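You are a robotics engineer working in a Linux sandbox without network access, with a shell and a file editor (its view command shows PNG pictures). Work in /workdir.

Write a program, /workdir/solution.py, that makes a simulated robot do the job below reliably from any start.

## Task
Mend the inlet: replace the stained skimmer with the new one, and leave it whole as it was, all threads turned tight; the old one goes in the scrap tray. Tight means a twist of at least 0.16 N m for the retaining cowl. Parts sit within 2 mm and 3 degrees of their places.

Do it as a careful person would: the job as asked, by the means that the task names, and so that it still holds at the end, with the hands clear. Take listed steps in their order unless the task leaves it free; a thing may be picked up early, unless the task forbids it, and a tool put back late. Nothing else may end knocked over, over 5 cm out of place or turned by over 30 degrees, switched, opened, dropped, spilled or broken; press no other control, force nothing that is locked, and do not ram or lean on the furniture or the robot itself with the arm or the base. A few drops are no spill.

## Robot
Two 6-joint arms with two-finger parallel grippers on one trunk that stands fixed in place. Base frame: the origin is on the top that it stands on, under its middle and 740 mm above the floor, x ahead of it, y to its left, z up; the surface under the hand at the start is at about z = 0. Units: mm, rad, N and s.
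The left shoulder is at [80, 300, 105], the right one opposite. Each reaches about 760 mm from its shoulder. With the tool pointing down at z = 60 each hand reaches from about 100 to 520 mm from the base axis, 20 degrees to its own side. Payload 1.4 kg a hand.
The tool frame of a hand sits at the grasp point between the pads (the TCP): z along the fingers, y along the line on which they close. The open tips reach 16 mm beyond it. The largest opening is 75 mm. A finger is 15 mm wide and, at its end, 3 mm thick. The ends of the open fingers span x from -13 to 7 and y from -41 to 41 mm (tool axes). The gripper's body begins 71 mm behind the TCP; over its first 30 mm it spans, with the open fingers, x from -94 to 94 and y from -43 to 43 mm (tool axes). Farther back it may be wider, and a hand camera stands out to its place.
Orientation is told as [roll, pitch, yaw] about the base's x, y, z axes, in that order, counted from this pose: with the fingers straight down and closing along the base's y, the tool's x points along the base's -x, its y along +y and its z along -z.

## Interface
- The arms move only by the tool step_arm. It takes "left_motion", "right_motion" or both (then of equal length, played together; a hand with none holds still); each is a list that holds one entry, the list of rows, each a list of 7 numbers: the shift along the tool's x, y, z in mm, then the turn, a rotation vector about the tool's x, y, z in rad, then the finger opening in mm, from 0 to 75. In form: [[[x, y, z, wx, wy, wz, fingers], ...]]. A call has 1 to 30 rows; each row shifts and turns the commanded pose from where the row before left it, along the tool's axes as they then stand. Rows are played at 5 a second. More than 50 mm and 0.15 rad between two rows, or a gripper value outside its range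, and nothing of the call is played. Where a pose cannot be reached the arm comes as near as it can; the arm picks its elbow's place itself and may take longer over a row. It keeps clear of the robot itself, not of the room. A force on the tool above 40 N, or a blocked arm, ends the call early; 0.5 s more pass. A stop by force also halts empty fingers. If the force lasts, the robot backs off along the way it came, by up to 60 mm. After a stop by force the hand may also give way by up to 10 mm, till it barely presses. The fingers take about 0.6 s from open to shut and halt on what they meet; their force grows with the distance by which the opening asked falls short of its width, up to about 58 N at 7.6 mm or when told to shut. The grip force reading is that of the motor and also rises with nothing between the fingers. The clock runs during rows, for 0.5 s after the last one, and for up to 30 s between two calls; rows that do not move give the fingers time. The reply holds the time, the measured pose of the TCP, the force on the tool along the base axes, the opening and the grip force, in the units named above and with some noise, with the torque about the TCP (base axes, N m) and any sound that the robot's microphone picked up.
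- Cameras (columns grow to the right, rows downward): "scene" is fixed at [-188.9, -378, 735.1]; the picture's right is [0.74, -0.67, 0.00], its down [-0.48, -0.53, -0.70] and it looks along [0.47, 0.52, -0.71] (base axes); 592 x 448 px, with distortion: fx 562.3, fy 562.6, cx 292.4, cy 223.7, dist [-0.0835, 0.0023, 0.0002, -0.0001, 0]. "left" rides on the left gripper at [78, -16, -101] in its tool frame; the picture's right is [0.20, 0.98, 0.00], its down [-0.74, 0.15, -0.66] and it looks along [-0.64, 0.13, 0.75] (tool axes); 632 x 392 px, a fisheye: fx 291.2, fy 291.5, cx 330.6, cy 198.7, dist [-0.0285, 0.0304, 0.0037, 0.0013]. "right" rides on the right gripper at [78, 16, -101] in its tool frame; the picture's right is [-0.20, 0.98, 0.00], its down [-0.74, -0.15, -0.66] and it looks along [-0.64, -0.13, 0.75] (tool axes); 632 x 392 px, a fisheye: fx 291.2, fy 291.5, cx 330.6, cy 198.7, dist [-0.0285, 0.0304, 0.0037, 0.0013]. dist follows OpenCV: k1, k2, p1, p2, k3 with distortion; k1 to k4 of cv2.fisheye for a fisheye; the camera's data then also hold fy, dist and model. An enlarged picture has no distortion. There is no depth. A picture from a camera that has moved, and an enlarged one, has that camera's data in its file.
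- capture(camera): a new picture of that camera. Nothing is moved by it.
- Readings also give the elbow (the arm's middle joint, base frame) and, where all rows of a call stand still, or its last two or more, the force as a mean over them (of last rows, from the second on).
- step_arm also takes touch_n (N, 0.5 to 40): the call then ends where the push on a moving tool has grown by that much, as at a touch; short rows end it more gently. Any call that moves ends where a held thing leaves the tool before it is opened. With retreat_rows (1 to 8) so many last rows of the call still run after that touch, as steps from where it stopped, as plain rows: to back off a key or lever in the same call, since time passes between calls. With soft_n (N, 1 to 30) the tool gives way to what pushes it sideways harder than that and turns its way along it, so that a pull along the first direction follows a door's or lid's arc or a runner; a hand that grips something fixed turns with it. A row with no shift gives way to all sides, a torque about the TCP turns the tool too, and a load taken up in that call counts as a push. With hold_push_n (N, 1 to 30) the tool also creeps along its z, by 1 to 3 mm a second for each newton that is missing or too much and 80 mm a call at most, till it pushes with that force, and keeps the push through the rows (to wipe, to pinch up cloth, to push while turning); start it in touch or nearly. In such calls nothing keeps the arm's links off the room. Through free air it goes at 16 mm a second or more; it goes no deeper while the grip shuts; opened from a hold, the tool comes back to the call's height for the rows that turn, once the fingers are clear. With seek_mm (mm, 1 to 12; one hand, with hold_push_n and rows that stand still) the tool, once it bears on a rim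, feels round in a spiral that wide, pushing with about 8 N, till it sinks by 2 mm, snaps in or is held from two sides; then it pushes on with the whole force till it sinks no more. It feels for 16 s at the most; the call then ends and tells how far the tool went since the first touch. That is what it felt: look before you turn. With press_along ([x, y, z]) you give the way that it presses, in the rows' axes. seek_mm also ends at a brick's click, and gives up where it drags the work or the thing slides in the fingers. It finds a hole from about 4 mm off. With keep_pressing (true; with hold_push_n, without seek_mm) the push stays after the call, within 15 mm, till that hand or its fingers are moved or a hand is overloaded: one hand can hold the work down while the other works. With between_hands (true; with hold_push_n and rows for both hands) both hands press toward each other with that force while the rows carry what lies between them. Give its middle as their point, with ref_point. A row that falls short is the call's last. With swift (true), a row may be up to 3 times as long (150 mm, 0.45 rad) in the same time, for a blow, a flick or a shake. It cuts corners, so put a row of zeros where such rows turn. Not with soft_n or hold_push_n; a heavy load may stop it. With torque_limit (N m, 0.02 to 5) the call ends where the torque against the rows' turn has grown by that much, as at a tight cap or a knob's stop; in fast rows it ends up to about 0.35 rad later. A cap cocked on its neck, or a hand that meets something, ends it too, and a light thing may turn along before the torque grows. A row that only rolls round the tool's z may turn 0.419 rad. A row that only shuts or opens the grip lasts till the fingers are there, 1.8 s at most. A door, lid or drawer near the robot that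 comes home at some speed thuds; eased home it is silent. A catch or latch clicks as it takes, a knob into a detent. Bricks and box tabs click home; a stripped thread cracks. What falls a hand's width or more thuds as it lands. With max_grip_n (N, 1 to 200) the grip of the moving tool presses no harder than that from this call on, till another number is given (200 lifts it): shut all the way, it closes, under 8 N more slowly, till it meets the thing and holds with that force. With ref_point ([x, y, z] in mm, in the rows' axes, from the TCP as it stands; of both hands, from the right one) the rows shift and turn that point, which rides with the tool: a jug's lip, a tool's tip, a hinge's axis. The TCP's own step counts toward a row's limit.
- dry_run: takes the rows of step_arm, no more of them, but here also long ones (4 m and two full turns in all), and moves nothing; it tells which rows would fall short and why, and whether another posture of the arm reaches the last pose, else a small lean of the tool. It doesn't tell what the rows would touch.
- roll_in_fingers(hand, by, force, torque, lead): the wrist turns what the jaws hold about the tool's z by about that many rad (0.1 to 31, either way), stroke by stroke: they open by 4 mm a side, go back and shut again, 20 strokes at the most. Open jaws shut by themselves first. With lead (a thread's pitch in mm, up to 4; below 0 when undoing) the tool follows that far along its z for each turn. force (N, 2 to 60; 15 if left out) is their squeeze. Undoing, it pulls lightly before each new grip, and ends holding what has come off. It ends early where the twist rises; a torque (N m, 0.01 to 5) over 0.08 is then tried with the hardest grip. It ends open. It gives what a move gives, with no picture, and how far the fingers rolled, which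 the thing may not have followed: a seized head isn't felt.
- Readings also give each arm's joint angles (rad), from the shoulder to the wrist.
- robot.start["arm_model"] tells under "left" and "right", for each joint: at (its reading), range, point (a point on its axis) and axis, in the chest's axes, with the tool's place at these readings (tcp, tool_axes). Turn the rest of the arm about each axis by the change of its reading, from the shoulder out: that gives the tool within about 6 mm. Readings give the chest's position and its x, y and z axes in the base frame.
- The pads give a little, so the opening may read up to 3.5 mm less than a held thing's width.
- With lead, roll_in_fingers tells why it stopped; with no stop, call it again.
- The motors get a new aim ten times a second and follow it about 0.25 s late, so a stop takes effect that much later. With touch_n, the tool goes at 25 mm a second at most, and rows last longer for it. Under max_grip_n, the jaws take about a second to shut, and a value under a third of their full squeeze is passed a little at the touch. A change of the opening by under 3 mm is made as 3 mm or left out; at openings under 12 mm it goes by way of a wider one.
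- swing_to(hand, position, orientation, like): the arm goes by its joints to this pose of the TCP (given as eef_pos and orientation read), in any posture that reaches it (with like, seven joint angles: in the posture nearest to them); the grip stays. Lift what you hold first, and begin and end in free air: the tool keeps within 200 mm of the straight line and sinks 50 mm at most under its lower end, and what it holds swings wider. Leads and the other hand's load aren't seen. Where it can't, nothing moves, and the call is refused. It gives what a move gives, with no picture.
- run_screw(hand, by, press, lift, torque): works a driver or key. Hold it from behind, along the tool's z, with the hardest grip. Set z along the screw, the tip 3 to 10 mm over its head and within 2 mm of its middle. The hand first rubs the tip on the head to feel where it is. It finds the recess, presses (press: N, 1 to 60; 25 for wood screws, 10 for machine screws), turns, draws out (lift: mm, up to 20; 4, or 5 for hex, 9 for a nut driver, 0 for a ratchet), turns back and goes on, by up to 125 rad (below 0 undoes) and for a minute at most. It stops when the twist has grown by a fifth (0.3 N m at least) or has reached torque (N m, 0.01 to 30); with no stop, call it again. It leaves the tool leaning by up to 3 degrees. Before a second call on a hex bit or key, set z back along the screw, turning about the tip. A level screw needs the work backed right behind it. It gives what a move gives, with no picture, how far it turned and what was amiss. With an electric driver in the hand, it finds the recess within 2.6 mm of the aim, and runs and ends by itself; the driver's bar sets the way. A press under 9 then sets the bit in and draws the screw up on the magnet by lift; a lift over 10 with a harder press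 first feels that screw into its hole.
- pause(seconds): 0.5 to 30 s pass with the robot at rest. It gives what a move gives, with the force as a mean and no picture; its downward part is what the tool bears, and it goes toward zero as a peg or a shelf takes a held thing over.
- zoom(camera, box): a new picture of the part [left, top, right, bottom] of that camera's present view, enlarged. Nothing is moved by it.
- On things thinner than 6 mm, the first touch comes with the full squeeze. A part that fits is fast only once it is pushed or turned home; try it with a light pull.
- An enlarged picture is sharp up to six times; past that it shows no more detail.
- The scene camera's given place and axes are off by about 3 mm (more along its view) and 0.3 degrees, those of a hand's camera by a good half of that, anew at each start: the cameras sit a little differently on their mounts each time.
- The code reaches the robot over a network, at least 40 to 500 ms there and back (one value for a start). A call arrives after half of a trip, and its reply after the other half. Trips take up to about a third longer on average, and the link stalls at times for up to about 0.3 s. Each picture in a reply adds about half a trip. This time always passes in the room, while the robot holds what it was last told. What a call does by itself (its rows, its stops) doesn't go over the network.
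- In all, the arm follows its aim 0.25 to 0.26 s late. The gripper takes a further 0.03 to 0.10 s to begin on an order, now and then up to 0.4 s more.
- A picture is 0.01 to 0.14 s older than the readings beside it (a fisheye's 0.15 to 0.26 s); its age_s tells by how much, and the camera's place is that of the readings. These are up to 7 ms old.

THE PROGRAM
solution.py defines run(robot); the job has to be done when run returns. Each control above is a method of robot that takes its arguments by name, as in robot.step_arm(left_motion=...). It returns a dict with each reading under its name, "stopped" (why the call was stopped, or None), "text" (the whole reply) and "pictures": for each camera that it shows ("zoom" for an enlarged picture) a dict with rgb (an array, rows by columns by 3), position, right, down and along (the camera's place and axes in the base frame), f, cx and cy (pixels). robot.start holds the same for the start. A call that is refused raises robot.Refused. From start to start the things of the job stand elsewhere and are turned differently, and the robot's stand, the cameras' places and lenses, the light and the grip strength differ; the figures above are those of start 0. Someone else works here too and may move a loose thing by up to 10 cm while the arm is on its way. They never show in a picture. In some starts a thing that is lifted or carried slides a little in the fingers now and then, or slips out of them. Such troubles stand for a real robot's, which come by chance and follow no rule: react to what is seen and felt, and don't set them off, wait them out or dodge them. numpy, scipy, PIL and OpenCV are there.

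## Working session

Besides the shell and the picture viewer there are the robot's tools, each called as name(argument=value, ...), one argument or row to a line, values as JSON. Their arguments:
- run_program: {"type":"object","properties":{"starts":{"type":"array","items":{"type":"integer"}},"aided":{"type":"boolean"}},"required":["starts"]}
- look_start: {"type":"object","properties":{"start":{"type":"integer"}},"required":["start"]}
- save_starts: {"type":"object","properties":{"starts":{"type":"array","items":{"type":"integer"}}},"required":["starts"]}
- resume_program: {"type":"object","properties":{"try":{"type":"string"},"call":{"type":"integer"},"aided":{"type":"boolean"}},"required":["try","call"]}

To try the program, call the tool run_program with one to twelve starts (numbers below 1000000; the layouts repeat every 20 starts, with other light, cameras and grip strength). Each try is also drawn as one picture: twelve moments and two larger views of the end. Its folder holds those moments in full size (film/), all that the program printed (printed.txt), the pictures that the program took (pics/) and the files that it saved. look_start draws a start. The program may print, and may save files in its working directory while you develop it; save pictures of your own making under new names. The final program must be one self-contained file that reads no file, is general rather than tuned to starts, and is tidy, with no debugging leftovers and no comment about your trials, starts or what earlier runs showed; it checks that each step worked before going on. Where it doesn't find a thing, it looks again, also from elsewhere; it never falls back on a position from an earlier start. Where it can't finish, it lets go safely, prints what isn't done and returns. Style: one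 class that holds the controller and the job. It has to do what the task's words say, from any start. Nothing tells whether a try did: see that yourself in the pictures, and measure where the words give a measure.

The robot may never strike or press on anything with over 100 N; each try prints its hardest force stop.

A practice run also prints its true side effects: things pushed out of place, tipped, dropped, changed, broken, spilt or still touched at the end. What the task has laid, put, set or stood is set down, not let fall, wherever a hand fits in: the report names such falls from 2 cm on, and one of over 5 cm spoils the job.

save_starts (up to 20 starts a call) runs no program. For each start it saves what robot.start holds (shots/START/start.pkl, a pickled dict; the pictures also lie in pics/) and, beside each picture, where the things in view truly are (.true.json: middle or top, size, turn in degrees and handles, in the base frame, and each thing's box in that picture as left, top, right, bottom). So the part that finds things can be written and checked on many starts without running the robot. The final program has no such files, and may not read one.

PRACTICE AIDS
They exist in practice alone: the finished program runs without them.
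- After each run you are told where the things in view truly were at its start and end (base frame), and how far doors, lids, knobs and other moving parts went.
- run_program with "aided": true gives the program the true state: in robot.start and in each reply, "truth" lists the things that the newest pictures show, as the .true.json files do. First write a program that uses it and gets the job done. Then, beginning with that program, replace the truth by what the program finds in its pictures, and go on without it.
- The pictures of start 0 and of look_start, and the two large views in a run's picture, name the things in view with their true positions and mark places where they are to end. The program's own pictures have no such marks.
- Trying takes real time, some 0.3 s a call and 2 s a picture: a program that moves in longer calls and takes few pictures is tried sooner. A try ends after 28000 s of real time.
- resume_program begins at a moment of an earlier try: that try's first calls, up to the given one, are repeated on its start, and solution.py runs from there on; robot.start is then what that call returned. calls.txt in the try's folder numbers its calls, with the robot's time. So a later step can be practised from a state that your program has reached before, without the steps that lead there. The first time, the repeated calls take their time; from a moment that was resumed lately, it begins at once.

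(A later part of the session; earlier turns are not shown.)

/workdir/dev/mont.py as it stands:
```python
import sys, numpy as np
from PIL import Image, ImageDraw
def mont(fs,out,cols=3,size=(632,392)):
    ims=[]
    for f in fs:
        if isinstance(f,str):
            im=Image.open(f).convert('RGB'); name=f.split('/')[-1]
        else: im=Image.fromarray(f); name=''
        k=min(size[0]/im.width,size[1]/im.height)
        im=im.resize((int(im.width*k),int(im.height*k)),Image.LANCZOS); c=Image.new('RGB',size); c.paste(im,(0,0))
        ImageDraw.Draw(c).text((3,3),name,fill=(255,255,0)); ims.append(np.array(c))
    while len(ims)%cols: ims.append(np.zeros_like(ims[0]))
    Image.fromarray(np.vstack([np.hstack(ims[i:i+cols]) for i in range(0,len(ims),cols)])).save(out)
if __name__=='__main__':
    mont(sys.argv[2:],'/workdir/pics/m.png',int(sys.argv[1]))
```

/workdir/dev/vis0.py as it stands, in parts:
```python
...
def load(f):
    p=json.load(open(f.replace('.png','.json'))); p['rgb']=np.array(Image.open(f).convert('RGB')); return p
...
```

run_program(
  starts=[22,27,28,32,36,23,24,29,30,31,34,35],
  aided=false,
)

```text
start 22: the program crashed; ended at 183 s after 88 calls; force stops 0; side effects: wi cowl is still touched; picture: runs/019_start22/film.png
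truly, at the start (base frame, mm): new skimmer middle [275.0, 227.0, 15.0], turned -120.0 degrees; gas cone middle [290.0, -10.0, 95.0], turned -90.0 degrees; retaining cowl middle [290.0, -10.0, 64.0], turned -90.0 degrees; scrap tray top [260.0, -213.0, 4.0], turned -113.0 degrees; yellow duster middle [408.0, 396.0, 17.0], its own corners [[301.0, 466.0, 1.0], [304.0, 364.0, 1.0], [497.0, 387.0, 1.0], [448.0, 505.0, 1.0]], 33% lying open; scrap tray middle [260.0, -213.0, 8.0], turned -113.0 degrees; spares tray middle [274.0, 188.0, 8.0], turned -111.0 degrees; ion inlet leaflet middle [507.0, -18.0, 133.0], turned -79.0 degrees; inlet block middle [290.0, -10.0, 24.0], turned -90.0 degrees
truly, at the end (base frame, mm): new skimmer middle [275.0, 227.0, 15.0], turned -120.0 degrees; gas cone middle [290.0, -10.0, 95.0], turned -90.0 degrees; retaining cowl middle [289.0, -10.0, 70.0], turned -153.0 degrees; scrap tray top [260.0, -213.0, 4.0], turned -113.0 degrees; inlet block middle [290.0, -10.0, 24.0], turned -90.0 degrees; scrap tray middle [260.0, -213.0, 8.0], turned -113.0 degrees; spares tray middle [274.0, 188.0, 8.0], turned -111.0 degrees; ion inlet leaflet middle [507.0, -18.0, 133.0], turned -79.0 degrees; yellow duster middle [408.0, 396.0, 17.0], its own corners [[301.0, 466.0, 1.0], [304.0, 364.0, 1.0], [497.0, 387.0, 1.0], [448.0, 505.0, 1.0]], 33% lying open
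the left hand does not get to [284. -13. 103.]; trying again
Traceback (most recent call last):
  File "solution.py", line 1189, in run
    try: exp(d)
         ~~~^^^
  File "solution.py", line 1191, in exp
    def exp(d): d.mend()
                ~~~~~~^^
  File "solution.py", line 1115, in mend
    self.insist(*plan[0][1:])
    ~~~~~~~~~~~^^^^^^^^^^^^^^
  File "solution.py", line 1062, in insist
    return step(*arguments)
  File "solution.py", line 1181, in f
    try: r=getattr(InletJob,n)(s,*a,**k)
           ~~~~~~~~~~~~~~~~~~~^^^^^^^^^^
  File "solution.py", line 1021, in unscrew_cowl
    self.cowl_rise(hand)
    ~~~~~~~~~~~~~~^^^^^^
  File "solution.py", line 1181, in f
    try: r=getattr(InletJob,n)(s,*a,**k)
           ~~~~~~~~~~~~~~~~~~~^^^^^^^^^^
  File "solution.py", line 996, in cowl_rise
    pose = self.on_block(hand, COWL, frame(UP * self.built[COWL]))
                                                ~~~~~~~~~~^^^^^^
KeyError: 'retaining cowl'

start 27: the program ran to its end; ended at 718 s after 360 calls; force stops 0; side effects: none; picture: runs/019_start27/film.png
truly, at the start (base frame, mm): new skimmer middle [246.0, 123.0, 15.0], turned -180.0 degrees; gas cone middle [290.0, -10.0, 95.0], turned -90.0 degrees; retaining cowl middle [290.0, -10.0, 64.0], turned -90.0 degrees; scrap tray top [305.0, -195.0, 4.0], turned -98.0 degrees; yellow duster middle [408.0, 396.0, 17.0], its own corners [[301.0, 466.0, 1.0], [304.0, 364.0, 1.0], [497.0, 387.0, 1.0], [448.0, 505.0, 1.0]], 33% lying open; scrap tray middle [305.0, -195.0, 8.0], turned -98.0 degrees; spares tray middle [237.0, 165.0, 8.0], turned -70.0 degrees; ion inlet leaflet middle [543.0, -39.0, 133.0], turned -80.0 degrees; inlet block middle [290.0, -10.0, 24.0], turned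 -90.0 degrees
truly, at the end (base frame, mm): new skimmer middle [290.0, -10.0, 55.0], turned 176.0 degrees; white spacer ring middle [290.0, -10.0, 60.0], turned -95.0 degrees; sampling cone middle [290.0, -10.0, 73.0], turned -95.0 degrees; beige insulator ring middle [289.0, -9.0, 78.0], turned -95.0 degrees; gas cone middle [289.0, -10.0, 95.0], turned -95.0 degrees; retaining cowl middle [290.0, -10.0, 64.0], turned 80.0 degrees; stained skimmer middle [305.0, -195.0, 15.0], turned -120.0 degrees; scrap tray top [305.0, -195.0, 4.0], turned -98.0 degrees; scrap tray middle [305.0, -195.0, 8.0], turned -98.0 degrees; spares tray middle [237.0, 165.0, 8.0], turned -70.0 degrees; yellow duster middle [408.0, 396.0, 17.0], its own corners [[301.0, 466.0, 1.0], [304.0, 364.0, 1.0], [497.0, 387.0, 1.0], [448.0, 505.0, 1.0]], 33% lying open; inlet block middle [290.0, -10.0, 24.0], turned -90.0 degrees; ion inlet leaflet middle [543.0, -39.0, 133.0], turned -80.0 degrees
The inlet is mended.

start 28: the program ran to its end; ended at 606 s after 361 calls; force stops 0; side effects: none; picture: runs/019_start28/film.png
truly, at the start (base frame, mm): new skimmer middle [287.0, 160.0, 15.0], turned -33.0 degrees; gas cone middle [290.0, -10.0, 95.0], turned -90.0 degrees; retaining cowl middle [290.0, -10.0, 64.0], turned -90.0 degrees; scrap tray top [269.0, -187.0, 4.0], turned -105.0 degrees; yellow duster middle [408.0, 396.0, 17.0], its own corners [[301.0, 466.0, 1.0], [304.0, 364.0, 1.0], [497.0, 387.0, 1.0], [448.0, 505.0, 1.0]], 33% lying open; scrap tray middle [269.0, -187.0, 8.0], turned -105.0 degrees; spares tray middle [255.0, 196.0, 8.0], turned -76.0 degrees; ion inlet leaflet middle [492.0, 53.0, 133.0], turned -90.0 degrees; inlet block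 middle [290.0, -10.0, 24.0], turned -90.0 degrees
truly, at the end (base frame, mm): new skimmer middle [290.0, -10.0, 55.0], turned -32.0 degrees; white spacer ring middle [290.0, -10.0, 60.0], turned -115.0 degrees; sampling cone middle [290.0, -9.0, 73.0], turned -115.0 degrees; beige insulator ring middle [290.0, -9.0, 78.0], turned -115.0 degrees; gas cone middle [289.0, -10.0, 95.0], turned -115.0 degrees; retaining cowl middle [290.0, -10.0, 64.0], turned 118.0 degrees; stained skimmer middle [268.0, -187.0, 15.0], turned -124.0 degrees; scrap tray top [268.0, -187.0, 4.0], turned -105.0 degrees; spares tray middle [255.0, 196.0, 8.0], turned -76.0 degrees; scrap tray middle [268.0, -187.0, 8.0], turned -105.0 degrees; yellow duster middle [408.0, 396.0, 17.0], its own corners [[301.0, 466.0, 1.0], [304.0, 364.0, 1.0], [497.0, 387.0, 1.0], [448.0, 505.0, 1.0]], 33% lying open; inlet block middle [290.0, -10.0, 24.0], turned -90.0 degrees; ion inlet leaflet middle [492.0, 53.0, 133.0], turned -90.0 degrees
The inlet is mended.

start 32: the program ran to its end; ended at 757 s after 362 calls; force stops 0; side effects: none; picture: runs/019_start32/film.png
truly, at the start (base frame, mm): new skimmer middle [283.0, 171.0, 15.0], turned 65.0 degrees; gas cone middle [290.0, 40.0, 95.0], turned -90.0 degrees; retaining cowl middle [290.0, 40.0, 64.0], turned -90.0 degrees; scrap tray top [230.0, -141.0, 4.0], turned -125.0 degrees; spares tray middle [261.0, 195.0, 8.0], turned -118.0 degrees; yellow duster middle [408.0, 446.0, 17.0], its own corners [[301.0, 516.0, 1.0], [304.0, 414.0, 1.0], [497.0, 437.0, 1.0], [448.0, 555.0, 1.0]], 33% lying open; scrap tray middle [230.0, -141.0, 8.0], turned -125.0 degrees; inlet block middle [290.0, 40.0, 24.0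], turned -90.0 degrees; ion inlet leaflet middle [488.0, 53.0, 133.0], turned -86.0 degrees
truly, at the end (base frame, mm): new skimmer middle [290.0, 40.0, 55.0], turned 62.0 degrees; white spacer ring middle [290.0, 40.0, 60.0], turned -91.0 degrees; sampling cone middle [290.0, 40.0, 73.0], turned -91.0 degrees; beige insulator ring middle [290.0, 40.0, 78.0], turned -92.0 degrees; gas cone middle [290.0, 40.0, 95.0], turned -92.0 degrees; retaining cowl middle [290.0, 40.0, 64.0], turned 30.0 degrees; stained skimmer middle [230.0, -141.0, 15.0], turned -137.0 degrees; scrap tray top [230.0, -141.0, 4.0], turned -125.0 degrees; spares tray middle [261.0, 195.0, 8.0], turned -118.0 degrees; scrap tray middle [230.0, -141.0, 8.0], turned -125.0 degrees; yellow duster middle [408.0, 446.0, 17.0], its own corners [[301.0, 516.0, 1.0], [304.0, 414.0, 1.0], [497.0, 437.0, 1.0], [448.0, 555.0, 1.0]], 33% lying open; inlet block middle [290.0, 40.0, 24.0], turned -90.0 degrees; ion inlet leaflet middle [488.0, 53.0, 133.0], turned -86.0 degrees
the stained skimmer slipped out of the fingers; trying again
The inlet is mended.

start 36: the program ran to its end; ended at 636 s after 342 calls; force stops 0; side effects: none; picture: runs/019_start36/film.png
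truly, at the start (base frame, mm): new skimmer middle [260.0, 216.0, 15.0], turned 175.0 degrees; gas cone middle [290.0, -10.0, 95.0], turned -90.0 degrees; retaining cowl middle [290.0, -10.0, 64.0], turned -90.0 degrees; scrap tray top [310.0, -151.0, 4.0], turned -99.0 degrees; yellow duster middle [408.0, 396.0, 17.0], its own corners [[301.0, 466.0, 1.0], [304.0, 364.0, 1.0], [497.0, 387.0, 1.0], [448.0, 505.0, 1.0]], 33% lying open; scrap tray middle [310.0, -151.0, 8.0], turned -99.0 degrees; spares tray middle [266.0, 179.0, 8.0], turned -57.0 degrees; ion inlet leaflet middle [546.0, 67.0, 133.0], turned -82.0 degrees; inlet block middle [290.0, -10.0, 24.0], turned -90.0 degrees
truly, at the end (base frame, mm): new skimmer middle [290.0, -10.0, 55.0], turned 170.0 degrees; white spacer ring middle [289.0, -10.0, 60.0], turned -92.0 degrees; sampling cone middle [289.0, -10.0, 73.0], turned -92.0 degrees; beige insulator ring middle [289.0, -10.0, 78.0], turned -92.0 degrees; gas cone middle [289.0, -10.0, 95.0], turned -92.0 degrees; retaining cowl middle [290.0, -10.0, 64.0], turned 89.0 degrees; stained skimmer middle [311.0, -152.0, 15.0], turned -119.0 degrees; scrap tray top [310.0, -151.0, 4.0], turned -99.0 degrees; spares tray middle [266.0, 179.0, 8.0], turned -57.0 degrees; scrap tray middle [310.0, -151.0, 8.0], turned -99.0 degrees; yellow duster middle [408.0, 396.0, 17.0], its own corners [[301.0, 466.0, 1.0], [304.0, 364.0, 1.0], [497.0, 387.0, 1.0], [448.0, 505.0, 1.0]], 33% lying open; inlet block middle [290.0, -10.0, 24.0], turned -90.0 degrees; ion inlet leaflet middle [546.0, 67.0, 133.0], turned -82.0 degrees
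The inlet is mended.

start 23: the program ran to its end; ended at 583 s after 347 calls; force stops 0; side effects: none; picture: runs/019_start23/film.png
truly, at the start (base frame, mm): new skimmer middle [242.0, 199.0, 15.0], turned 100.0 degrees; gas cone middle [290.0, -10.0, 95.0], turned -90.0 degrees; retaining cowl middle [290.0, -10.0, 64.0], turned -90.0 degrees; scrap tray top [271.0, -170.0, 4.0], turned -67.0 degrees; yellow duster middle [408.0, 396.0, 17.0], its own corners [[301.0, 466.0, 1.0], [304.0, 364.0, 1.0], [497.0, 387.0, 1.0], [448.0, 505.0, 1.0]], 33% lying open; ion inlet leaflet middle [480.0, -74.0, 133.0], turned -89.0 degrees; scrap tray middle [271.0, -170.0, 8.0], turned -67.0 degrees; spares tray middle [245.0, 180.0, 8.0], turned -82.0 degrees; inlet block middle [290.0, -10.0, 24.0], turned -90.0 degrees
truly, at the end (base frame, mm): new skimmer middle [290.0, -10.0, 55.0], turned 99.0 degrees; white spacer ring middle [290.0, -10.0, 60.0], turned -83.0 degrees; sampling cone middle [290.0, -10.0, 73.0], turned -83.0 degrees; beige insulator ring middle [290.0, -10.0, 78.0], turned -83.0 degrees; gas cone middle [290.0, -10.0, 95.0], turned -83.0 degrees; retaining cowl middle [290.0, -10.0, 64.0], turned 81.0 degrees; stained skimmer middle [270.0, -171.0, 15.0], turned -119.0 degrees; scrap tray top [271.0, -170.0, 4.0], turned -67.0 degrees; spares tray middle [245.0, 179.0, 8.0], turned -82.0 degrees; scrap tray middle [271.0, -170.0, 8.0], turned -67.0 degrees; yellow duster middle [408.0, 396.0, 17.0], its own corners [[301.0, 466.0, 1.0], [304.0, 364.0, 1.0], [497.0, 387.0, 1.0], [448.0, 505.0, 1.0]], 33% lying open; inlet block middle [290.0, -10.0, 24.0], turned -90.0 degrees; ion inlet leaflet middle [480.0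, -74.0, 133.0], turned -89.0 degrees
The inlet is mended.

start 24: the program ran to its end; ended at 611 s after 348 calls; force stops 0; side effects: none; picture: runs/019_start24/film.png
truly, at the start (base frame, mm): new skimmer middle [255.0, 168.0, 15.0], turned 124.0 degrees; gas cone middle [290.0, -10.0, 95.0], turned -90.0 degrees; retaining cowl middle [290.0, -10.0, 64.0], turned -90.0 degrees; scrap tray top [331.0, -199.0, 4.0], turned -111.0 degrees; yellow duster middle [408.0, 396.0, 17.0], its own corners [[301.0, 466.0, 1.0], [304.0, 364.0, 1.0], [497.0, 387.0, 1.0], [448.0, 505.0, 1.0]], 33% lying open; scrap tray middle [331.0, -199.0, 8.0], turned -111.0 degrees; spares tray middle [280.0, 154.0, 8.0], turned -88.0 degrees; ion inlet leaflet middle [548.0, 65.0, 133.0], turned -81.0 degrees; inlet block middle [290.0, -10.0, 24.0], turned -90.0 degrees
truly, at the end (base frame, mm): new skimmer middle [290.0, -10.0, 55.0], turned 129.0 degrees; white spacer ring middle [290.0, -10.0, 60.0], turned -94.0 degrees; sampling cone middle [289.0, -10.0, 73.0], turned -94.0 degrees; beige insulator ring middle [289.0, -10.0, 78.0], turned -94.0 degrees; gas cone middle [289.0, -10.0, 95.0], turned -94.0 degrees; retaining cowl middle [290.0, -10.0, 64.0], turned 9.0 degrees; stained skimmer middle [331.0, -200.0, 15.0], turned -120.0 degrees; scrap tray top [331.0, -199.0, 4.0], turned -111.0 degrees; scrap tray middle [331.0, -199.0, 8.0], turned -111.0 degrees; spares tray middle [280.0, 154.0, 8.0], turned -88.0 degrees; yellow duster middle [408.0, 396.0, 17.0], its own corners [[301.0, 466.0, 1.0], [304.0, 364.0, 1.0], [497.0, 387.0, 1.0], [448.0, 505.0, 1.0]], 33% lying open; inlet block middle [290.0, -10.0, 24.0], turned -90.0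 degrees; ion inlet leaflet middle [548.0, 65.0, 133.0], turned -81.0 degrees
The inlet is mended.

start 29: the program ran to its end; ended at 574 s after 341 calls; force stops 0; side effects: none; picture: runs/019_start29/film.png
truly, at the start (base frame, mm): new skimmer middle [237.0, 140.0, 15.0], turned 24.0 degrees; gas cone middle [290.0, -10.0, 95.0], turned -90.0 degrees; retaining cowl middle [290.0, -10.0, 64.0], turned -90.0 degrees; scrap tray top [310.0, -172.0, 4.0], turned -72.0 degrees; yellow duster middle [408.0, 396.0, 17.0], its own corners [[301.0, 466.0, 1.0], [304.0, 364.0, 1.0], [497.0, 387.0, 1.0], [448.0, 505.0, 1.0]], 33% lying open; scrap tray middle [310.0, -172.0, 8.0], turned -72.0 degrees; spares tray middle [262.0, 150.0, 8.0], turned -116.0 degrees; ion inlet leaflet middle [500.0, -59.0, 133.0], turned -89.0 degrees; inlet block middle [290.0, -10.0, 24.0], turned -90.0 degrees
truly, at the end (base frame, mm): new skimmer middle [290.0, -10.0, 55.0], turned 28.0 degrees; white spacer ring middle [290.0, -10.0, 60.0], turned -93.0 degrees; sampling cone middle [290.0, -10.0, 73.0], turned -93.0 degrees; beige insulator ring middle [290.0, -10.0, 78.0], turned -93.0 degrees; gas cone middle [290.0, -10.0, 95.0], turned -93.0 degrees; retaining cowl middle [290.0, -10.0, 64.0], turned 10.0 degrees; stained skimmer middle [309.0, -172.0, 15.0], turned -124.0 degrees; scrap tray top [310.0, -172.0, 4.0], turned -72.0 degrees; scrap tray middle [310.0, -172.0, 8.0], turned -72.0 degrees; spares tray middle [262.0, 150.0, 8.0], turned -116.0 degrees; yellow duster middle [408.0, 396.0, 17.0], its own corners [[301.0, 466.0, 1.0], [304.0, 364.0, 1.0], [497.0, 387.0, 1.0], [448.0, 505.0, 1.0]], 33% lying open; inlet block middle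 [290.0, -10.0, 24.0], turned -90.0 degrees; ion inlet leaflet middle [500.0, -59.0, 133.0], turned -89.0 degrees
The inlet is mended.

start 30: the program ran to its end; ended at 565 s after 349 calls; force stops 0; side effects: none; picture: runs/019_start30/film.png
truly, at the start (base frame, mm): new skimmer middle [278.0, 168.0, 15.0], turned -74.0 degrees; gas cone middle [290.0, -10.0, 95.0], turned -90.0 degrees; retaining cowl middle [290.0, -10.0, 64.0], turned -90.0 degrees; scrap tray top [279.0, -174.0, 4.0], turned -54.0 degrees; yellow duster middle [408.0, 396.0, 17.0], its own corners [[301.0, 466.0, 1.0], [304.0, 364.0, 1.0], [497.0, 387.0, 1.0], [448.0, 505.0, 1.0]], 33% lying open; scrap tray middle [279.0, -174.0, 8.0], turned -54.0 degrees; spares tray middle [285.0, 153.0, 8.0], turned -87.0 degrees; ion inlet leaflet middle [542.0, -79.0, 133.0], turned -90.0 degrees; inlet block middle [290.0, -10.0, 24.0], turned -90.0 degrees
truly, at the end (base frame, mm): new skimmer middle [290.0, -10.0, 55.0], turned -71.0 degrees; white spacer ring middle [290.0, -10.0, 60.0], turned -94.0 degrees; sampling cone middle [290.0, -10.0, 73.0], turned -94.0 degrees; beige insulator ring middle [290.0, -10.0, 78.0], turned -94.0 degrees; gas cone middle [290.0, -10.0, 95.0], turned -94.0 degrees; retaining cowl middle [290.0, -10.0, 64.0], turned 10.0 degrees; stained skimmer middle [277.0, -173.0, 15.0], turned -122.0 degrees; scrap tray top [279.0, -174.0, 4.0], turned -54.0 degrees; scrap tray middle [279.0, -174.0, 8.0], turned -54.0 degrees; spares tray middle [285.0, 152.0, 8.0], turned -87.0 degrees; yellow duster middle [408.0, 396.0, 17.0], its own corners [[301.0, 466.0, 1.0], [304.0, 364.0, 1.0], [497.0, 387.0, 1.0], [448.0, 505.0, 1.0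]], 33% lying open; inlet block middle [290.0, -10.0, 24.0], turned -90.0 degrees; ion inlet leaflet middle [542.0, -79.0, 133.0], turned -90.0 degrees
The inlet is mended.

start 31: the program ran to its end; ended at 632 s after 337 calls; force stops 0; side effects: none; picture: runs/019_start31/film.png
truly, at the start (base frame, mm): new skimmer middle [266.0, 146.0, 15.0], turned -1.0 degrees; gas cone middle [290.0, -10.0, 95.0], turned -90.0 degrees; retaining cowl middle [290.0, -10.0, 64.0], turned -90.0 degrees; scrap tray top [251.0, -214.0, 4.0], turned -91.0 degrees; yellow duster middle [408.0, 396.0, 17.0], its own corners [[301.0, 466.0, 1.0], [304.0, 364.0, 1.0], [497.0, 387.0, 1.0], [448.0, 505.0, 1.0]], 33% lying open; scrap tray middle [251.0, -214.0, 8.0], turned -91.0 degrees; spares tray middle [255.0, 167.0, 8.0], turned -74.0 degrees; ion inlet leaflet middle [494.0, -12.0, 133.0], turned -100.0 degrees; inlet block middle [290.0, -10.0, 24.0], turned -90.0 degrees
truly, at the end (base frame, mm): new skimmer middle [290.0, -10.0, 55.0], turned 0.0 degrees; white spacer ring middle [290.0, -10.0, 60.0], turned -93.0 degrees; sampling cone middle [290.0, -10.0, 73.0], turned -93.0 degrees; beige insulator ring middle [290.0, -10.0, 78.0], turned -93.0 degrees; gas cone middle [290.0, -10.0, 95.0], turned -93.0 degrees; retaining cowl middle [290.0, -10.0, 64.0], turned 80.0 degrees; stained skimmer middle [250.0, -214.0, 15.0], turned -116.0 degrees; scrap tray top [251.0, -214.0, 4.0], turned -91.0 degrees; scrap tray middle [251.0, -214.0, 8.0], turned -91.0 degrees; spares tray middle [255.0, 167.0, 8.0], turned -74.0 degrees; yellow duster middle [408.0, 396.0, 17.0], its own corners [[301.0, 466.0, 1.0], [304.0, 364.0, 1.0], [497.0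, 387.0, 1.0], [448.0, 505.0, 1.0]], 33% lying open; inlet block middle [290.0, -10.0, 24.0], turned -90.0 degrees; ion inlet leaflet middle [483.0, 11.0, 133.0], turned -103.0 degrees
The inlet is mended.

start 34: the program ran to its end; ended at 655 s after 393 calls; force stops 0; side effects: none; picture: runs/019_start34/film.png
truly, at the start (base frame, mm): new skimmer middle [258.0, 157.0, 15.0], turned -95.0 degrees; gas cone middle [290.0, -10.0, 95.0], turned -90.0 degrees; retaining cowl middle [290.0, -10.0, 64.0], turned -90.0 degrees; scrap tray top [280.0, -193.0, 4.0], turned -98.0 degrees; yellow duster middle [408.0, 396.0, 17.0], its own corners [[301.0, 466.0, 1.0], [304.0, 364.0, 1.0], [497.0, 387.0, 1.0], [448.0, 505.0, 1.0]], 33% lying open; scrap tray middle [280.0, -193.0, 8.0], turned -98.0 degrees; spares tray middle [258.0, 157.0, 8.0], turned -95.0 degrees; inlet block middle [290.0, -10.0, 24.0], turned -90.0 degrees; ion inlet leaflet middle [515.0, -55.0, 133.0], turned -103.0 degrees
truly, at the end (base frame, mm): new skimmer middle [290.0, -10.0, 55.0], turned -94.0 degrees; white spacer ring middle [289.0, -10.0, 60.0], turned -95.0 degrees; sampling cone middle [289.0, -10.0, 73.0], turned -95.0 degrees; beige insulator ring middle [289.0, -10.0, 78.0], turned -95.0 degrees; gas cone middle [289.0, -10.0, 95.0], turned -95.0 degrees; retaining cowl middle [290.0, -10.0, 64.0], turned 12.0 degrees; stained skimmer middle [279.0, -193.0, 15.0], turned -116.0 degrees; scrap tray top [280.0, -193.0, 4.0], turned -98.0 degrees; scrap tray middle [280.0, -193.0, 8.0], turned -98.0 degrees; spares tray middle [258.0, 157.0, 8.0], turned -95.0 degrees; yellow duster middle [408.0, 396.0, 17.0], its own corners [[301.0,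 466.0, 1.0], [304.0, 364.0, 1.0], [497.0, 387.0, 1.0], [448.0, 505.0, 1.0]], 33% lying open; inlet block middle [290.0, -10.0, 24.0], turned -90.0 degrees; ion inlet leaflet middle [515.0, -55.0, 133.0], turned -103.0 degrees
The inlet is mended.

start 35: the program ran to its end; ended at 627 s after 353 calls; force stops 0; side effects: none; picture: runs/019_start35/film.png
truly, at the start (base frame, mm): new skimmer middle [239.0, 143.0, 15.0], turned -105.0 degrees; gas cone middle [290.0, -10.0, 95.0], turned -90.0 degrees; retaining cowl middle [290.0, -10.0, 64.0], turned -90.0 degrees; scrap tray top [284.0, -156.0, 4.0], turned -99.0 degrees; yellow duster middle [408.0, 396.0, 17.0], its own corners [[301.0, 466.0, 1.0], [304.0, 364.0, 1.0], [497.0, 387.0, 1.0], [448.0, 505.0, 1.0]], 33% lying open; scrap tray middle [284.0, -156.0, 8.0], turned -99.0 degrees; spares tray middle [246.0, 169.0, 8.0], turned -94.0 degrees; ion inlet leaflet middle [489.0, 21.0, 133.0], turned -85.0 degrees; inlet block middle [290.0, -10.0, 24.0], turned -90.0 degrees
truly, at the end (base frame, mm): new skimmer middle [290.0, -10.0, 55.0], turned -112.0 degrees; white spacer ring middle [290.0, -9.0, 60.0], turned -92.0 degrees; sampling cone middle [290.0, -9.0, 73.0], turned -93.0 degrees; beige insulator ring middle [290.0, -9.0, 78.0], turned -92.0 degrees; gas cone middle [290.0, -9.0, 95.0], turned -92.0 degrees; retaining cowl middle [290.0, -10.0, 64.0], turned 138.0 degrees; stained skimmer middle [284.0, -154.0, 15.0], turned -116.0 degrees; scrap tray top [283.0, -153.0, 4.0], turned -99.0 degrees; spares tray middle [246.0, 169.0, 8.0], turned -94.0 degrees; scrap tray middle [283.0, -153.0, 8.0], turned -99.0 degrees; yellow duster middle [408.0,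 396.0, 17.0], its own corners [[301.0, 466.0, 1.0], [304.0, 364.0, 1.0], [497.0, 387.0, 1.0], [448.0, 505.0, 1.0]], 33% lying open; inlet block middle [290.0, -10.0, 24.0], turned -90.0 degrees; ion inlet leaflet middle [489.0, 21.0, 133.0], turned -85.0 degrees
The inlet is mended.
```

```bash
cd /workdir/dev; python3 scan.py 019 6 | cut -c1-250
```

```text
019_start22 Fopen95 1.9 max 2.2 learn 1.6 {'scr': 1.0, 'inl': 0.93, 'spa': 0.74, 'ret': 0.76} W tw [] #88 t183 real 426 cpu 21
      #74 t155 !! raise_off RuntimeError('the left hand does not get to [284. -13. 103.]')
      #74 t155 !! unscrew_cowl RuntimeError('the left hand does not get to [284. -13. 103.]')
      #88 t183 !! cowl_rise KeyError('retaining cowl')
      #88 t183 !! unscrew_cowl KeyError('retaining cowl')
019_start23 Fopen95 1.9 max 2.3 learn 1.4 {'scr': 1.0, 'inl': 0.8, 'spa': 0.69, 'ret': 0.76, 'sta': 0.71, 'new': 0.66} W 37.3 36.9 36.9 37.2 tw [-0.04, 0.25, 0.31, 0.29, 0.3, 0.25, 0.32, 0.51, 0.79] #347 t583 real 1219 cpu 73
      #19 t36   fit spares tr FAIL 0.58/40 [230.4 168.1  19. ] d [-8.9 -5.1 19. ] tilt 0.0 yaw 7.4
019_start24 Fopen95 1.9 max 3.1 learn 1.3 {'scr': 0.92, 'inl': 0.88, 'spa': 0.75, 'ret': 0.79, 'sta': 0.67, 'new': 0.7} W 37.3 36.8 36.8 37.3 tw [0.0, 0.15, 0.29, 0.31, 0.27, 0.29, 0.39, 0.4, 0.43, 0.72] #348 t611 real 1322 cpu 73
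019_start27 Fopen95 2.1 max 2.6 learn 1.5 {'scr': 0.9, 'inl': 0.77, 'spa': 0.7, 'ret': 0.75, 'sta': 0.71, 'new': 0.65} W 37.4 36.9 36.8 37.4 tw [-0.02, 0.14, 0.21, 0.27, 0.3, 0.32, 0.3, 0.62] #360 t718 real 1468 cpu 79
      #142 t310   fit scrap tra FAIL 0.55/28 [ 307.3 -198.8   -0.3] d [11.2  8.9  4.2] tilt 0.0 yaw 82.4
      #165 t347   fit new skimm FAIL 0.19/33 [228.1 122.3  10.9] d [-4.4  1.8  6.9] tilt 1.0 yaw 0.0
      #166 t347   fit new skimm FAIL 0.07/13 [204.2 108.6   9.6] d [3.8 0.9 5.6] tilt 0.3 yaw -0.0
      #167 t347   fit new skimm FAIL 0.08/15 [262.2 189.9   1.9] d [-2.3  3.8  1.9] tilt 1.1 yaw -0.0
      #168 t347   fit new skimm FAIL 0.07/12 [169.3 197.2   1.1] d [ 0.8 -0.1 -2.9] tilt 1.0 yaw -0.0
019_start28 Fopen95 2.1 max 3.1 learn 1.7 {'scr': 0.9, 'inl': 0.79, 'spa': 0.72, 'ret': 0.78, 'sta': 0.7, 'new': 0.65} W 37.2 36.9 36.6 37.2 tw [-0.01, 0.24, 0.28, 0.23, 0.28, 0.27, 0.28, 0.38, 0.46, 0.46, 0.71] #361 t606 real 1247 cpu 78
      #19 t37   fit spares tr FAIL 0.64/47 [228.3 181.4  18.2] d [-10.8   2.4  18.2] tilt 0.0 yaw 13.8
      #154 t283   fit new skimm FAIL 0.19/27 [279.2 159.5  -4. ] d [ 2.4 -1.4 -8. ] tilt 2.2 yaw 0.0
      #155 t283   fit new skimm FAIL 0.11/19 [285.4 188.4  10.9] d [-1.   0.3  6.9] tilt 0.6 yaw -0.0
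      #156 t283   fit new skimm FAIL 0.07/13 [317.4 182.9  -4.8] d [ 2.2 -0.4 -4.8] tilt 3.0 yaw 0.0
      #157 t283   fit new skimm FAIL 0.06/10 [193.  229.6   2.5] d [-0.6  3.1 -1.5] tilt 0.5 yaw 0.0
019_start29 Fopen95 2.1 max 3.1 learn 1.5 {'scr': 0.85, 'inl': 0.86, 'spa': 0.73, 'ret': 0.82, 'sta': 0.7, 'new': 0.7} W 37.2 36.8 36.8 37.2 tw [-0.01, 0.13, 0.21, 0.3, 0.32, 0.29, 0.5, 0.4, 0.33, 0.69] #341 t574 real 1174 cpu 73
019_start30 Fopen95 1.8 max 6.3 learn 2.9 {'scr': 0.95, 'inl': 0.86, 'spa': 0.76, 'ret': 0.84, 'sta': 0.69, 'new': 0.73} W 37.3 36.9 36.4 37.3 tw [-0.13, 0.2, 0.27, 0.29, 0.24, 0.31, 0.29, 0.55, 0.64] #349 t565 real 1179 cpu 71
      #144 t255   fit scrap tra FAIL 0.35/18 [ 279.6 -191.7   -0.1] d [10.  -9.5 -0.7] tilt 0.0 yaw 125.4
019_start31 Fopen95 1.9 max 2.2 learn 1.1 {'scr': 0.98, 'inl': 0.77, 'spa': 0.7, 'ret': 0.79, 'sta': 0.62, 'new': 0.66} W 37.2 36.9 36.5 37.2 tw [0.03, 0.21, 0.26, 0.33, 0.32, 0.29, 0.29, 0.58] #337 t632 real 1264 cpu 71
      #19 t39   fit spares tr FAIL 0.52/37 [240.3 158.8  19.8] d [-7.4 -2.1 19.8] tilt 0.0 yaw 15.6
019_start32 Fopen95 2.0 max 3.3 learn 1.5 {'scr': 0.92, 'inl': 0.83, 'spa': 0.8, 'ret': 0.8, 'sta': 0.67, 'new': 0.67} W 37.4 37.1 36.7 37.1 37.4 tw [0.0, 0.2, 0.29, 0.32, 0.29, 0.35, 0.45, 0.53, 0.41, 0.26, 0.52, 0.65] #362 t757 real 1408 cpu 78
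      #134 t311   NOTE ['stopped in row 6 (right hand): the held thing left the tool; the commanded pose is now the measured one']
      #134 t311 !! lose RuntimeError('the stained skimmer slipped out of the fingers')
      #134 t311 !! scrap_skimmer RuntimeError('the stained skimmer slipped out of the fingers')
019_start34 Fopen95 1.9 max 2.2 learn 1.4 {'scr': 0.91, 'inl': 0.87, 'spa': 0.73, 'ret': 0.77, 'sta': 0.7, 'new': 0.66} W 37.2 37.0 37.0 37.2 tw [0.01, 0.02, 0.24, 0.27, 0.32, 0.34, 0.48, 0.62] #393 t655 real 1308 cpu 88
      #4 t6   fit scrap tra FAIL 0.64/41 [ 271.6 -208.2    2. ] d [-3.4 -0.2  2. ] tilt 0.0 yaw 85.0
      #5 t6   fit scrap tra FAIL 0.16/10 [ 277.7 -206.5    5.9] d [-3.3  1.5  5.9] tilt 0.0 yaw 74.0
      #6 t6   fit scrap tra FAIL 0.41/26 [ 280.9 -223.    -1.7] d [-0.1 -3.  -1.7] tilt 0.0 yaw 175.7
      #7 t6   fit scrap tra FAIL 0.45/29 [ 258.9 -219.1    2.6] d [-10.1 -11.1   2.6] tilt 0.0 yaw -3.1
      #10 t11   fit scrap tra FAIL 0.69/38 [ 280.7 -211.9   11. ] d [-6.3  8.1 11. ] tilt 0.1 yaw 86.6
      #11 t11   fit scrap tra FAIL 0.56/30 [ 298.9 -209.2  -13.4] d [  5.9  -1.2 -13.4] tilt 0.0 yaw -3.9
019_start35 Fopen95 1.9 max 2.9 learn 1.4 {'scr': 0.9, 'inl': 0.78, 'spa': 0.75, 'ret': 0.77, 'sta': 0.66, 'new': 0.63} W 37.2 37.0 36.8 37.2 tw [-0.03, 0.22, 0.27, 0.29, 0.3, 0.28, 0.55, 0.8] #353 t626 real 1352 cpu 74
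      #19 t37   fit spares tr FAIL 0.44/31 [240.9 163.9  11.1] d [-7.8 -2.2 11.1] tilt 0.0 yaw 175.6
      #139 t269   fit scrap tra FAIL 0.28/14 [ 272.8 -152.8   16.9] d [-16.3 -11.5   9. ] tilt 0.0 yaw 80.4
019_start36 Fopen95 2.0 max 2.4 learn 1.4 {'scr': 0.9, 'inl': 0.76, 'spa': 0.72, 'ret': 0.79, 'sta': 0.68, 'new': 0.67} W 37.4 37.1 36.7 37.4 tw [0.03, 0.22, 0.3, 0.28, 0.27, 0.28, 0.29, 0.47, 0.89] #342 t635 real 1232 cpu 73
      #155 t305   fit new skimm FAIL 0.08/15 [355.4 186.5   2.7] d [0.3 0.9 2.7] tilt 0.8 yaw -0.0
```

```bash
cd /workdir/dev; grep -B22 -A6 -m1 '!!' ../runs/019_start22/dev.txt | cut -c1-190; echo; grep -B14 -A22 -m1 '!!' ../runs/019_start32/dev.txt | cut -c1-170
```

```text
#59 t130 > cowl_rise left
#60 t130   fit inlet blo ok 0.98/85 [283.  -14.9  -0.7] d [ 0.6  0.3 -0.9] tilt 0.1 yaw -0.1
#61 t130   fit retaining ok 0.90/79 [283.3 -14.4  38.6] d [0.4 0.5 0.9] tilt 0.3 yaw -0.1
#61 t130 < cowl_rise 3.263702284671311
#62 t132   . 4 rows {'max_grip_n': 200.0} l [282.3 -15.7  61.8] [-0.3 -0.6 43.8] F [-0.4, -1.2, -0.4] 0.02 w 69.9 0.0 q1.15
#63 t139   . 28 rows  l [281.5 -15.7  60.5] [  -0.1   -0.4 -153. ] F [0.2, -0.1, -0.1] 0.01 w 69.9 0.1 q1.16
#64 t139   fit inlet blo ok 0.97/73 [282.4 -14.8   0.3] d [-0.6  0.1  0.9] tilt 0.1 yaw -0.2
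#65 t140   . 2 rows  l [282.1 -14.9  60.8] [  -0.2   -0.2 -153.3] F [-0.3, 0.2, -0.8] -0.01 w 69.9 0.1 q1.16
#66 t142   . 6 rows {'max_grip_n': 200.0} l [281.7 -15.4  61.1] [   0.1   -0.2 -153.4] F [-0.4, 2.1, 0.7] 0.0 w 52.5 51.1 q1.16
#66 t142 > turn_cowl 3.44 0.13
#67 t149   . 28 rows  l [283.9 -13.5  62.2] [-0.1 -0.3 43.3] F [1.3, 0.1, -1.1] -0.02 w 52.5 50.6 q1.16
#67 t149 < turn_cowl 3.432748108686757
#68 t151   . 7 rows {'touch_n': 14.204759208325727} l [284.1 -12.9  65.5] [ 0.2 -0.3 43.3] F [0.4, -0.6, -0.3] -0.01 w 52.5 50.9 q1.18
#68 t151 > cowl_rise left
#69 t151   fit inlet blo ok 0.98/86 [283.6 -14.3  -0.9] d [ 1.3  0.4 -1.1] tilt 0.2 yaw -0.0
#70 t151   fit retaining ok 0.94/79 [284.  -12.6  44. ] d [0.3 1.7 5.6] tilt 0.3 yaw -0.0
#70 t151 < cowl_rise 8.90507024594892
#71 t151   fit retaining ok 0.95/82 [284.  -12.5  43.9] d [0.3 1.1 0. ] tilt 0.3 yaw 43.3
#71 t151 > raise_off retaining cowl
#72 t154   . 5 rows {'touch_n': 14.204759208325727} l [284.7 -13.   71.7] [-0.5 -0.  43.4] F [0.6, -0.9, -0.2] 0.01 w 53.6 0.1 q1.19
#73 t154   fit retaining ok 0.97/92 [284.2 -14.   39.8] d [ -0.5  -1.1 -10.3] tilt 3.2 yaw 43.4
#74 t155   . 9 rows {'touch_n': 14.204759208325727} l [285.1 -12.6  71.7] [-0.3 -0.7 43.5] F [1.5, 0.1, 2.1] -0.03 w 52.5 50.8 q1.19
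#74 t155 !! raise_off RuntimeError('the left hand does not get to [284. -13. 103.]')
#74 t155 !! unscrew_cowl RuntimeError('the left hand does not get to [284. -13. 103.]')
#74 t155 > unscrew_cowl left
#74 t155 > straddle left retaining cowl -2.67
#75 t157   . 4 rows {'max_grip_n': 200.0} l [284.7 -12.4  73.1] [ 0.2 -0.7 43.5] F [-0.5, 2.1, -0.1] -0.02 w 69.6 0.1 q1.21
#76 t159   . 6 rows  l [283.7 -12.  121.6] [ 0.3 -0.7 43.4] F [0.3, -1.2, -0.5] -0.02 w 69.6 0.0 q1.40
#77 t165   . 28 rows  l [285.2 -13.6 125.5] [   0.2    0.1 -153. ] F [0.0, -1.0, 0.7] 0.0 w 69.6 0.1 q1.41

#124 t295   . 4 rows {'touch_n': 13.96988664825584} r [290.3  34.7  74.1] [-0.1  0.5 30.4] F [1.1, 0.0, 0.1] 0.0 w 53.8 0.0 q1.41
#125 t296   . 2 rows {'touch_n': 13.96988664825584} r [291.1  35.8  76.8] [-0.2 -0.1 30.4] F [-0.4, -1.2, 0.4] 0.02 w 53.8 0.0 q1.41
#126 t298   . 2 rows {'touch_n': 13.96988664825584} r [290.6  35.9  75.8] [ 0.2  0.2 30.3] F [0.8, 0.9, 1.3] -0.01 w 53.8 0.0 q1.40
#127 t298   fit inlet blo ok 0.95/107 [291.7  36.    0.7] d [0.7 0.3 0.3] tilt 0.1 yaw 0.3
#128 t300   . 3 rows {'touch_n': 13.96988664825584} r [291.6  36.3  62.4] [-0.1 -0.2 30.3] F [1.3, 0.6, -0.8] 0.01 w 53.8 0.1 q1.34
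#129 t300   fit inlet blo ok 0.98/107 [291.5  36.    0.8] d [-0.2 -0.   0.1] tilt 0.0 yaw 0.4
#130 t304   . 6 rows {'max_grip_n': 200.0} r [292.2  36.4  62.4] [-0.1 -0.2 30.2] F [-0.6, -1.5, -0.4] 0.0 w 37.1 51.4 q1.35
#130 t304 > raise_off stained skimmer
#131 t306   . 5 rows {'touch_n': 13.96988664825584} r [292.2  36.7  67. ] [-0.1 -0.3 30.2] F [-0.8, -0.1, -1.7] -0.02 w 37.1 51.2 q1.36
#132 t306   fit stained s ok 0.78/130 [292.2  36.4  48.7] d [ 0.6  0.2 -0.7] tilt 0.3 yaw 30.2
#133 t309   . 3 rows {'touch_n': 13.96988664825584} r [291.4  36.2  72.9] [-0.1 -0.2 30.3] F [0.0, 0.0, -0.6] 0.0 w 37.1 51.4 q1.39
#134 t311   . 20 rows  r [272.  -10.3  69.8] [ 0.8 -0.9 19.9] F [-1.2, -1.2, 0.0] -0.01 w 0.0 31.7 q1.21
#134 t311   NOTE ['stopped in row 6 (right hand): the held thing left the tool; the commanded pose is now the measured one']
#134 t311 > lose stained skimmer
#134 t311 !! lose RuntimeError('the stained skimmer slipped out of the fingers')
#134 t311 !! scrap_skimmer RuntimeError('the stained skimmer slipped out of the fingers')
#134 t311 > scrap_skimmer right
#134 t311 > straddle right stained skimmer
#135 t313   . 3 rows  r [272.8  -9.5  89.6] [ 0.4 -0.9 20.3] F [-0.1, -1.1, 0.0] 0.01 w 54.2 0.0 q1.29
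#136 t315   . 3 rows  r [271.9 -11.5  90.3] [-0.1 -0.1 30. ] F [-0.1, 0.6, 0.1] -0.01 w 54.2 0.0 q1.32
#137 t316   . 2 rows  r [271.7 -10.8  83. ] [-0.3  0.5 30.4] F [-0.2, 0.1, -0.3] 0.0 w 54.2 0.1 q1.31
#138 t316   fit stained s ok 0.72/126 [273.9  -9.3  31.8] d [ 1.9  0.9 -0.2] tilt 0.2 yaw -0.0
#139 t319   . 4 rows {'touch_n': 13.96988664825584} r [274.1  -8.9  61.5] [ 0.  -0.2 30.6] F [0.6, -0.4, 0.0] 0.03 w 54.2 0.1 q1.21
#140 t320   . 2 rows {'touch_n': 13.96988664825584} r [274.7  -8.   62.8] [ 0.3 -0.1 30.4] F [0.4, -0.1, 0.6] -0.03 w 54.2 0.0 q1.22
#141 t322   . 2 rows {'touch_n': 13.96988664825584} r [273.5  -9.4  62.1] [-0.2 -0.  30.4] F [1.2, 2.0, -0.7] 0.0 w 54.2 0.0 q1.22
#142 t322   fit stained s ok 0.71/124 [274.5  -9.1  31.9] d [0.6 0.2 0.2] tilt 0.1 yaw -0.0
#143 t324   . 3 rows {'touch_n': 13.96988664825584} r [274.4 -10.1  50.8] [ 0.1  0.2 30.2] F [-0.8, 0.0, -0.2] -0.01 w 54.2 0.1 q1.18
#144 t326   . 2 rows {'touch_n': 13.96988664825584} r [274.2  -9.2  49.2] [-0.1 -0.2 30.4] F [1.0, 1.0, 0.5] -0.01 w 54.2 0.0 q1.17
#145 t326   fit stained s ok 0.74/130 [273.9  -8.9  32. ] d [-0.6  0.2  0. ] tilt 0.2 yaw -0.0
#146 t329   . 6 rows {'max_grip_n': 200.0} r [275.3  -8.5  49.5] [ 0.  -0.2 30.3] F [0.2, -0.7, -0.2] 0.0 w 36.7 50.8 q1.17
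#146 t329 > raise_off stained skimmer
#147 t331   . 5 rows {'touch_n': 13.96988664825584} r [275.9  -8.   53.9] [ 0.1 -0.3 30.4] F [-0.4, 0.3, -0.4] -0.01 w 36.7 51.1 q1.19
#148 t333   . 2 rows {'touch_n': 13.96988664825584} r [275.2  -8.6  54.9] [ 0.1 -0.3 30.4] F [1.1, 0.8, -0.6] 0.0 w 36.7 51.1 q1.19
#149 t333   fit stained s ok 0.80/132 [274.5  -9.2  37.3] d [ 0.7 -0.1 -0. ] tilt 0.4 yaw 30.4
#150 t335   . 3 rows {'touch_n': 13.96988664825584} r [273.9  -8.7  61.6] [-0.1  0.1 30.4] F [-0.3, 0.3, -0.3] 0.01 w 36.7 50.5 q1.22
#151 t340   . 15 rows  r [ 228.4 -133.5   58.9] [-0.7 -0.2 -5.3] F [-0.3, 0.7, -0.7] -0.02 w 36.7 52.0 q1.07
#152 t340   fit scrap tra ok 0.92/47 [ 231.1 -146.3   -0.1] d [  3.  -11.6  -3.7] tilt 0.0 yaw 54.9
```

```bash
cd /workdir/dev; cat > txt.py <<'E'
import pickle,sys
s,log=pickle.load(open(f'/workdir/runs/{sys.argv[1]}/log.pkl','rb'))
for n in map(int,sys.argv[2:]):
    name,k,r=log[n-1]
    print(n,name,{a:b for a,b in k.items() if 'motion' not in a},'stopped=',r['stopped'])
    print('   ',' | '.join(l for l in r['text'].split('\n') if not l.startswith(('chest','left_elbow','right_elbow','left_joint','right_joint')))[:900])
E
python3 txt.py 019_start22 72 73 74; python3 txt.py 019_start32 134; python3 -c "
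import mont
mont.mont(['../runs/019_start22/s0071.jpg','../runs/019_start22/s0073.jpg','../runs/019_start32/s0138.jpg','../runs/019_start34/s0004.jpg','../runs/019_start34/s0010.jpg','../runs/019_start27/s0165.jpg'],'/workdir/pics/m.png',3,(420,400))"
```

```text
72 step_arm {'touch_n': 14.204759208325727} stopped= None
    clock: 153.5 | left_eef_pos: [293.2, -13.8, 75.9] | left_orientation: [-0.035, -0.035, 0.74] | left_force: [0.6, -0.9, -0.2] | left_torque: [-0.01, 0.01, 0.01] | left_width: 53.6 | left_grip_force: 0.1 | right_eef_pos: [268.5, -299.8, 131.0] | right_orientation: [-0.003, -0.005, -0.003] | right_force: [0.0, 0.5, 0.8] | right_torque: [0.01, -0.02, -0.02] | right_width: 75.1 | right_grip_force: 0.0 | left joints allow a turn about the tool's z of: [3.84, -0.349]
73 zoom {'camera': 'left', 'box': [235.89330715345875, 90.06665024103063, 432.727147531498, 292.1918254174999]} stopped= None
    2.85 times; it has an f, cx and cy of its own
74 step_arm {'touch_n': 14.204759208325727} stopped= stopped in row 3 (left hand): the force on the tool changed by as much as was asked; the commanded pose now lies on the row's line, as far along as the tool got
    clock: 155.2 | left_eef_pos: [293.6, -13.4, 75.9] | left_orientation: [-0.032, -0.047, 0.742] | left_force: [1.5, 0.1, 2.1] | left_torque: [0.06, 0.02, -0.03] | left_width: 52.5 | left_grip_force: 50.8 | right_eef_pos: [268.6, -299.9, 131.0] | right_orientation: [-0.003, -0.005, -0.003] | right_force: [0.5, -0.4, 0.0] | right_torque: [-0.03, 0.03, 0.01] | right_width: 75.1 | right_grip_force: 0.1 | left joints allow a turn about the tool's z of: [3.84, -0.349] | stopped in row 3 (left hand): the force on the tool changed by as much as was asked; the commanded pose now lies on the row's line, as far along as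 the tool got
134 step_arm {} stopped= stopped in row 6 (right hand): the held thing left the tool; the commanded pose is now the measured one
    clock: 311.2 | left_eef_pos: [262.4, 301.5, 133.9] | left_orientation: [0.017, -0.082, 0.012] | left_force: [0.8, 0.3, 0.0] | left_torque: [-0.02, 0.01, 0.03] | left_width: 54.2 | left_grip_force: 0.0 | right_eef_pos: [268.0, -4.9, 72.3] | right_orientation: [0.032, 0.003, 0.286] | right_force: [-1.2, -1.2, 0.0] | right_torque: [-0.02, 0.0, -0.01] | right_width: 0.0 | right_grip_force: 31.7 | right joints allow a turn about the tool's z of: [1.396, -2.793] | stopped in row 6 (right hand): the held thing left the tool; the commanded pose is now the measured one
```

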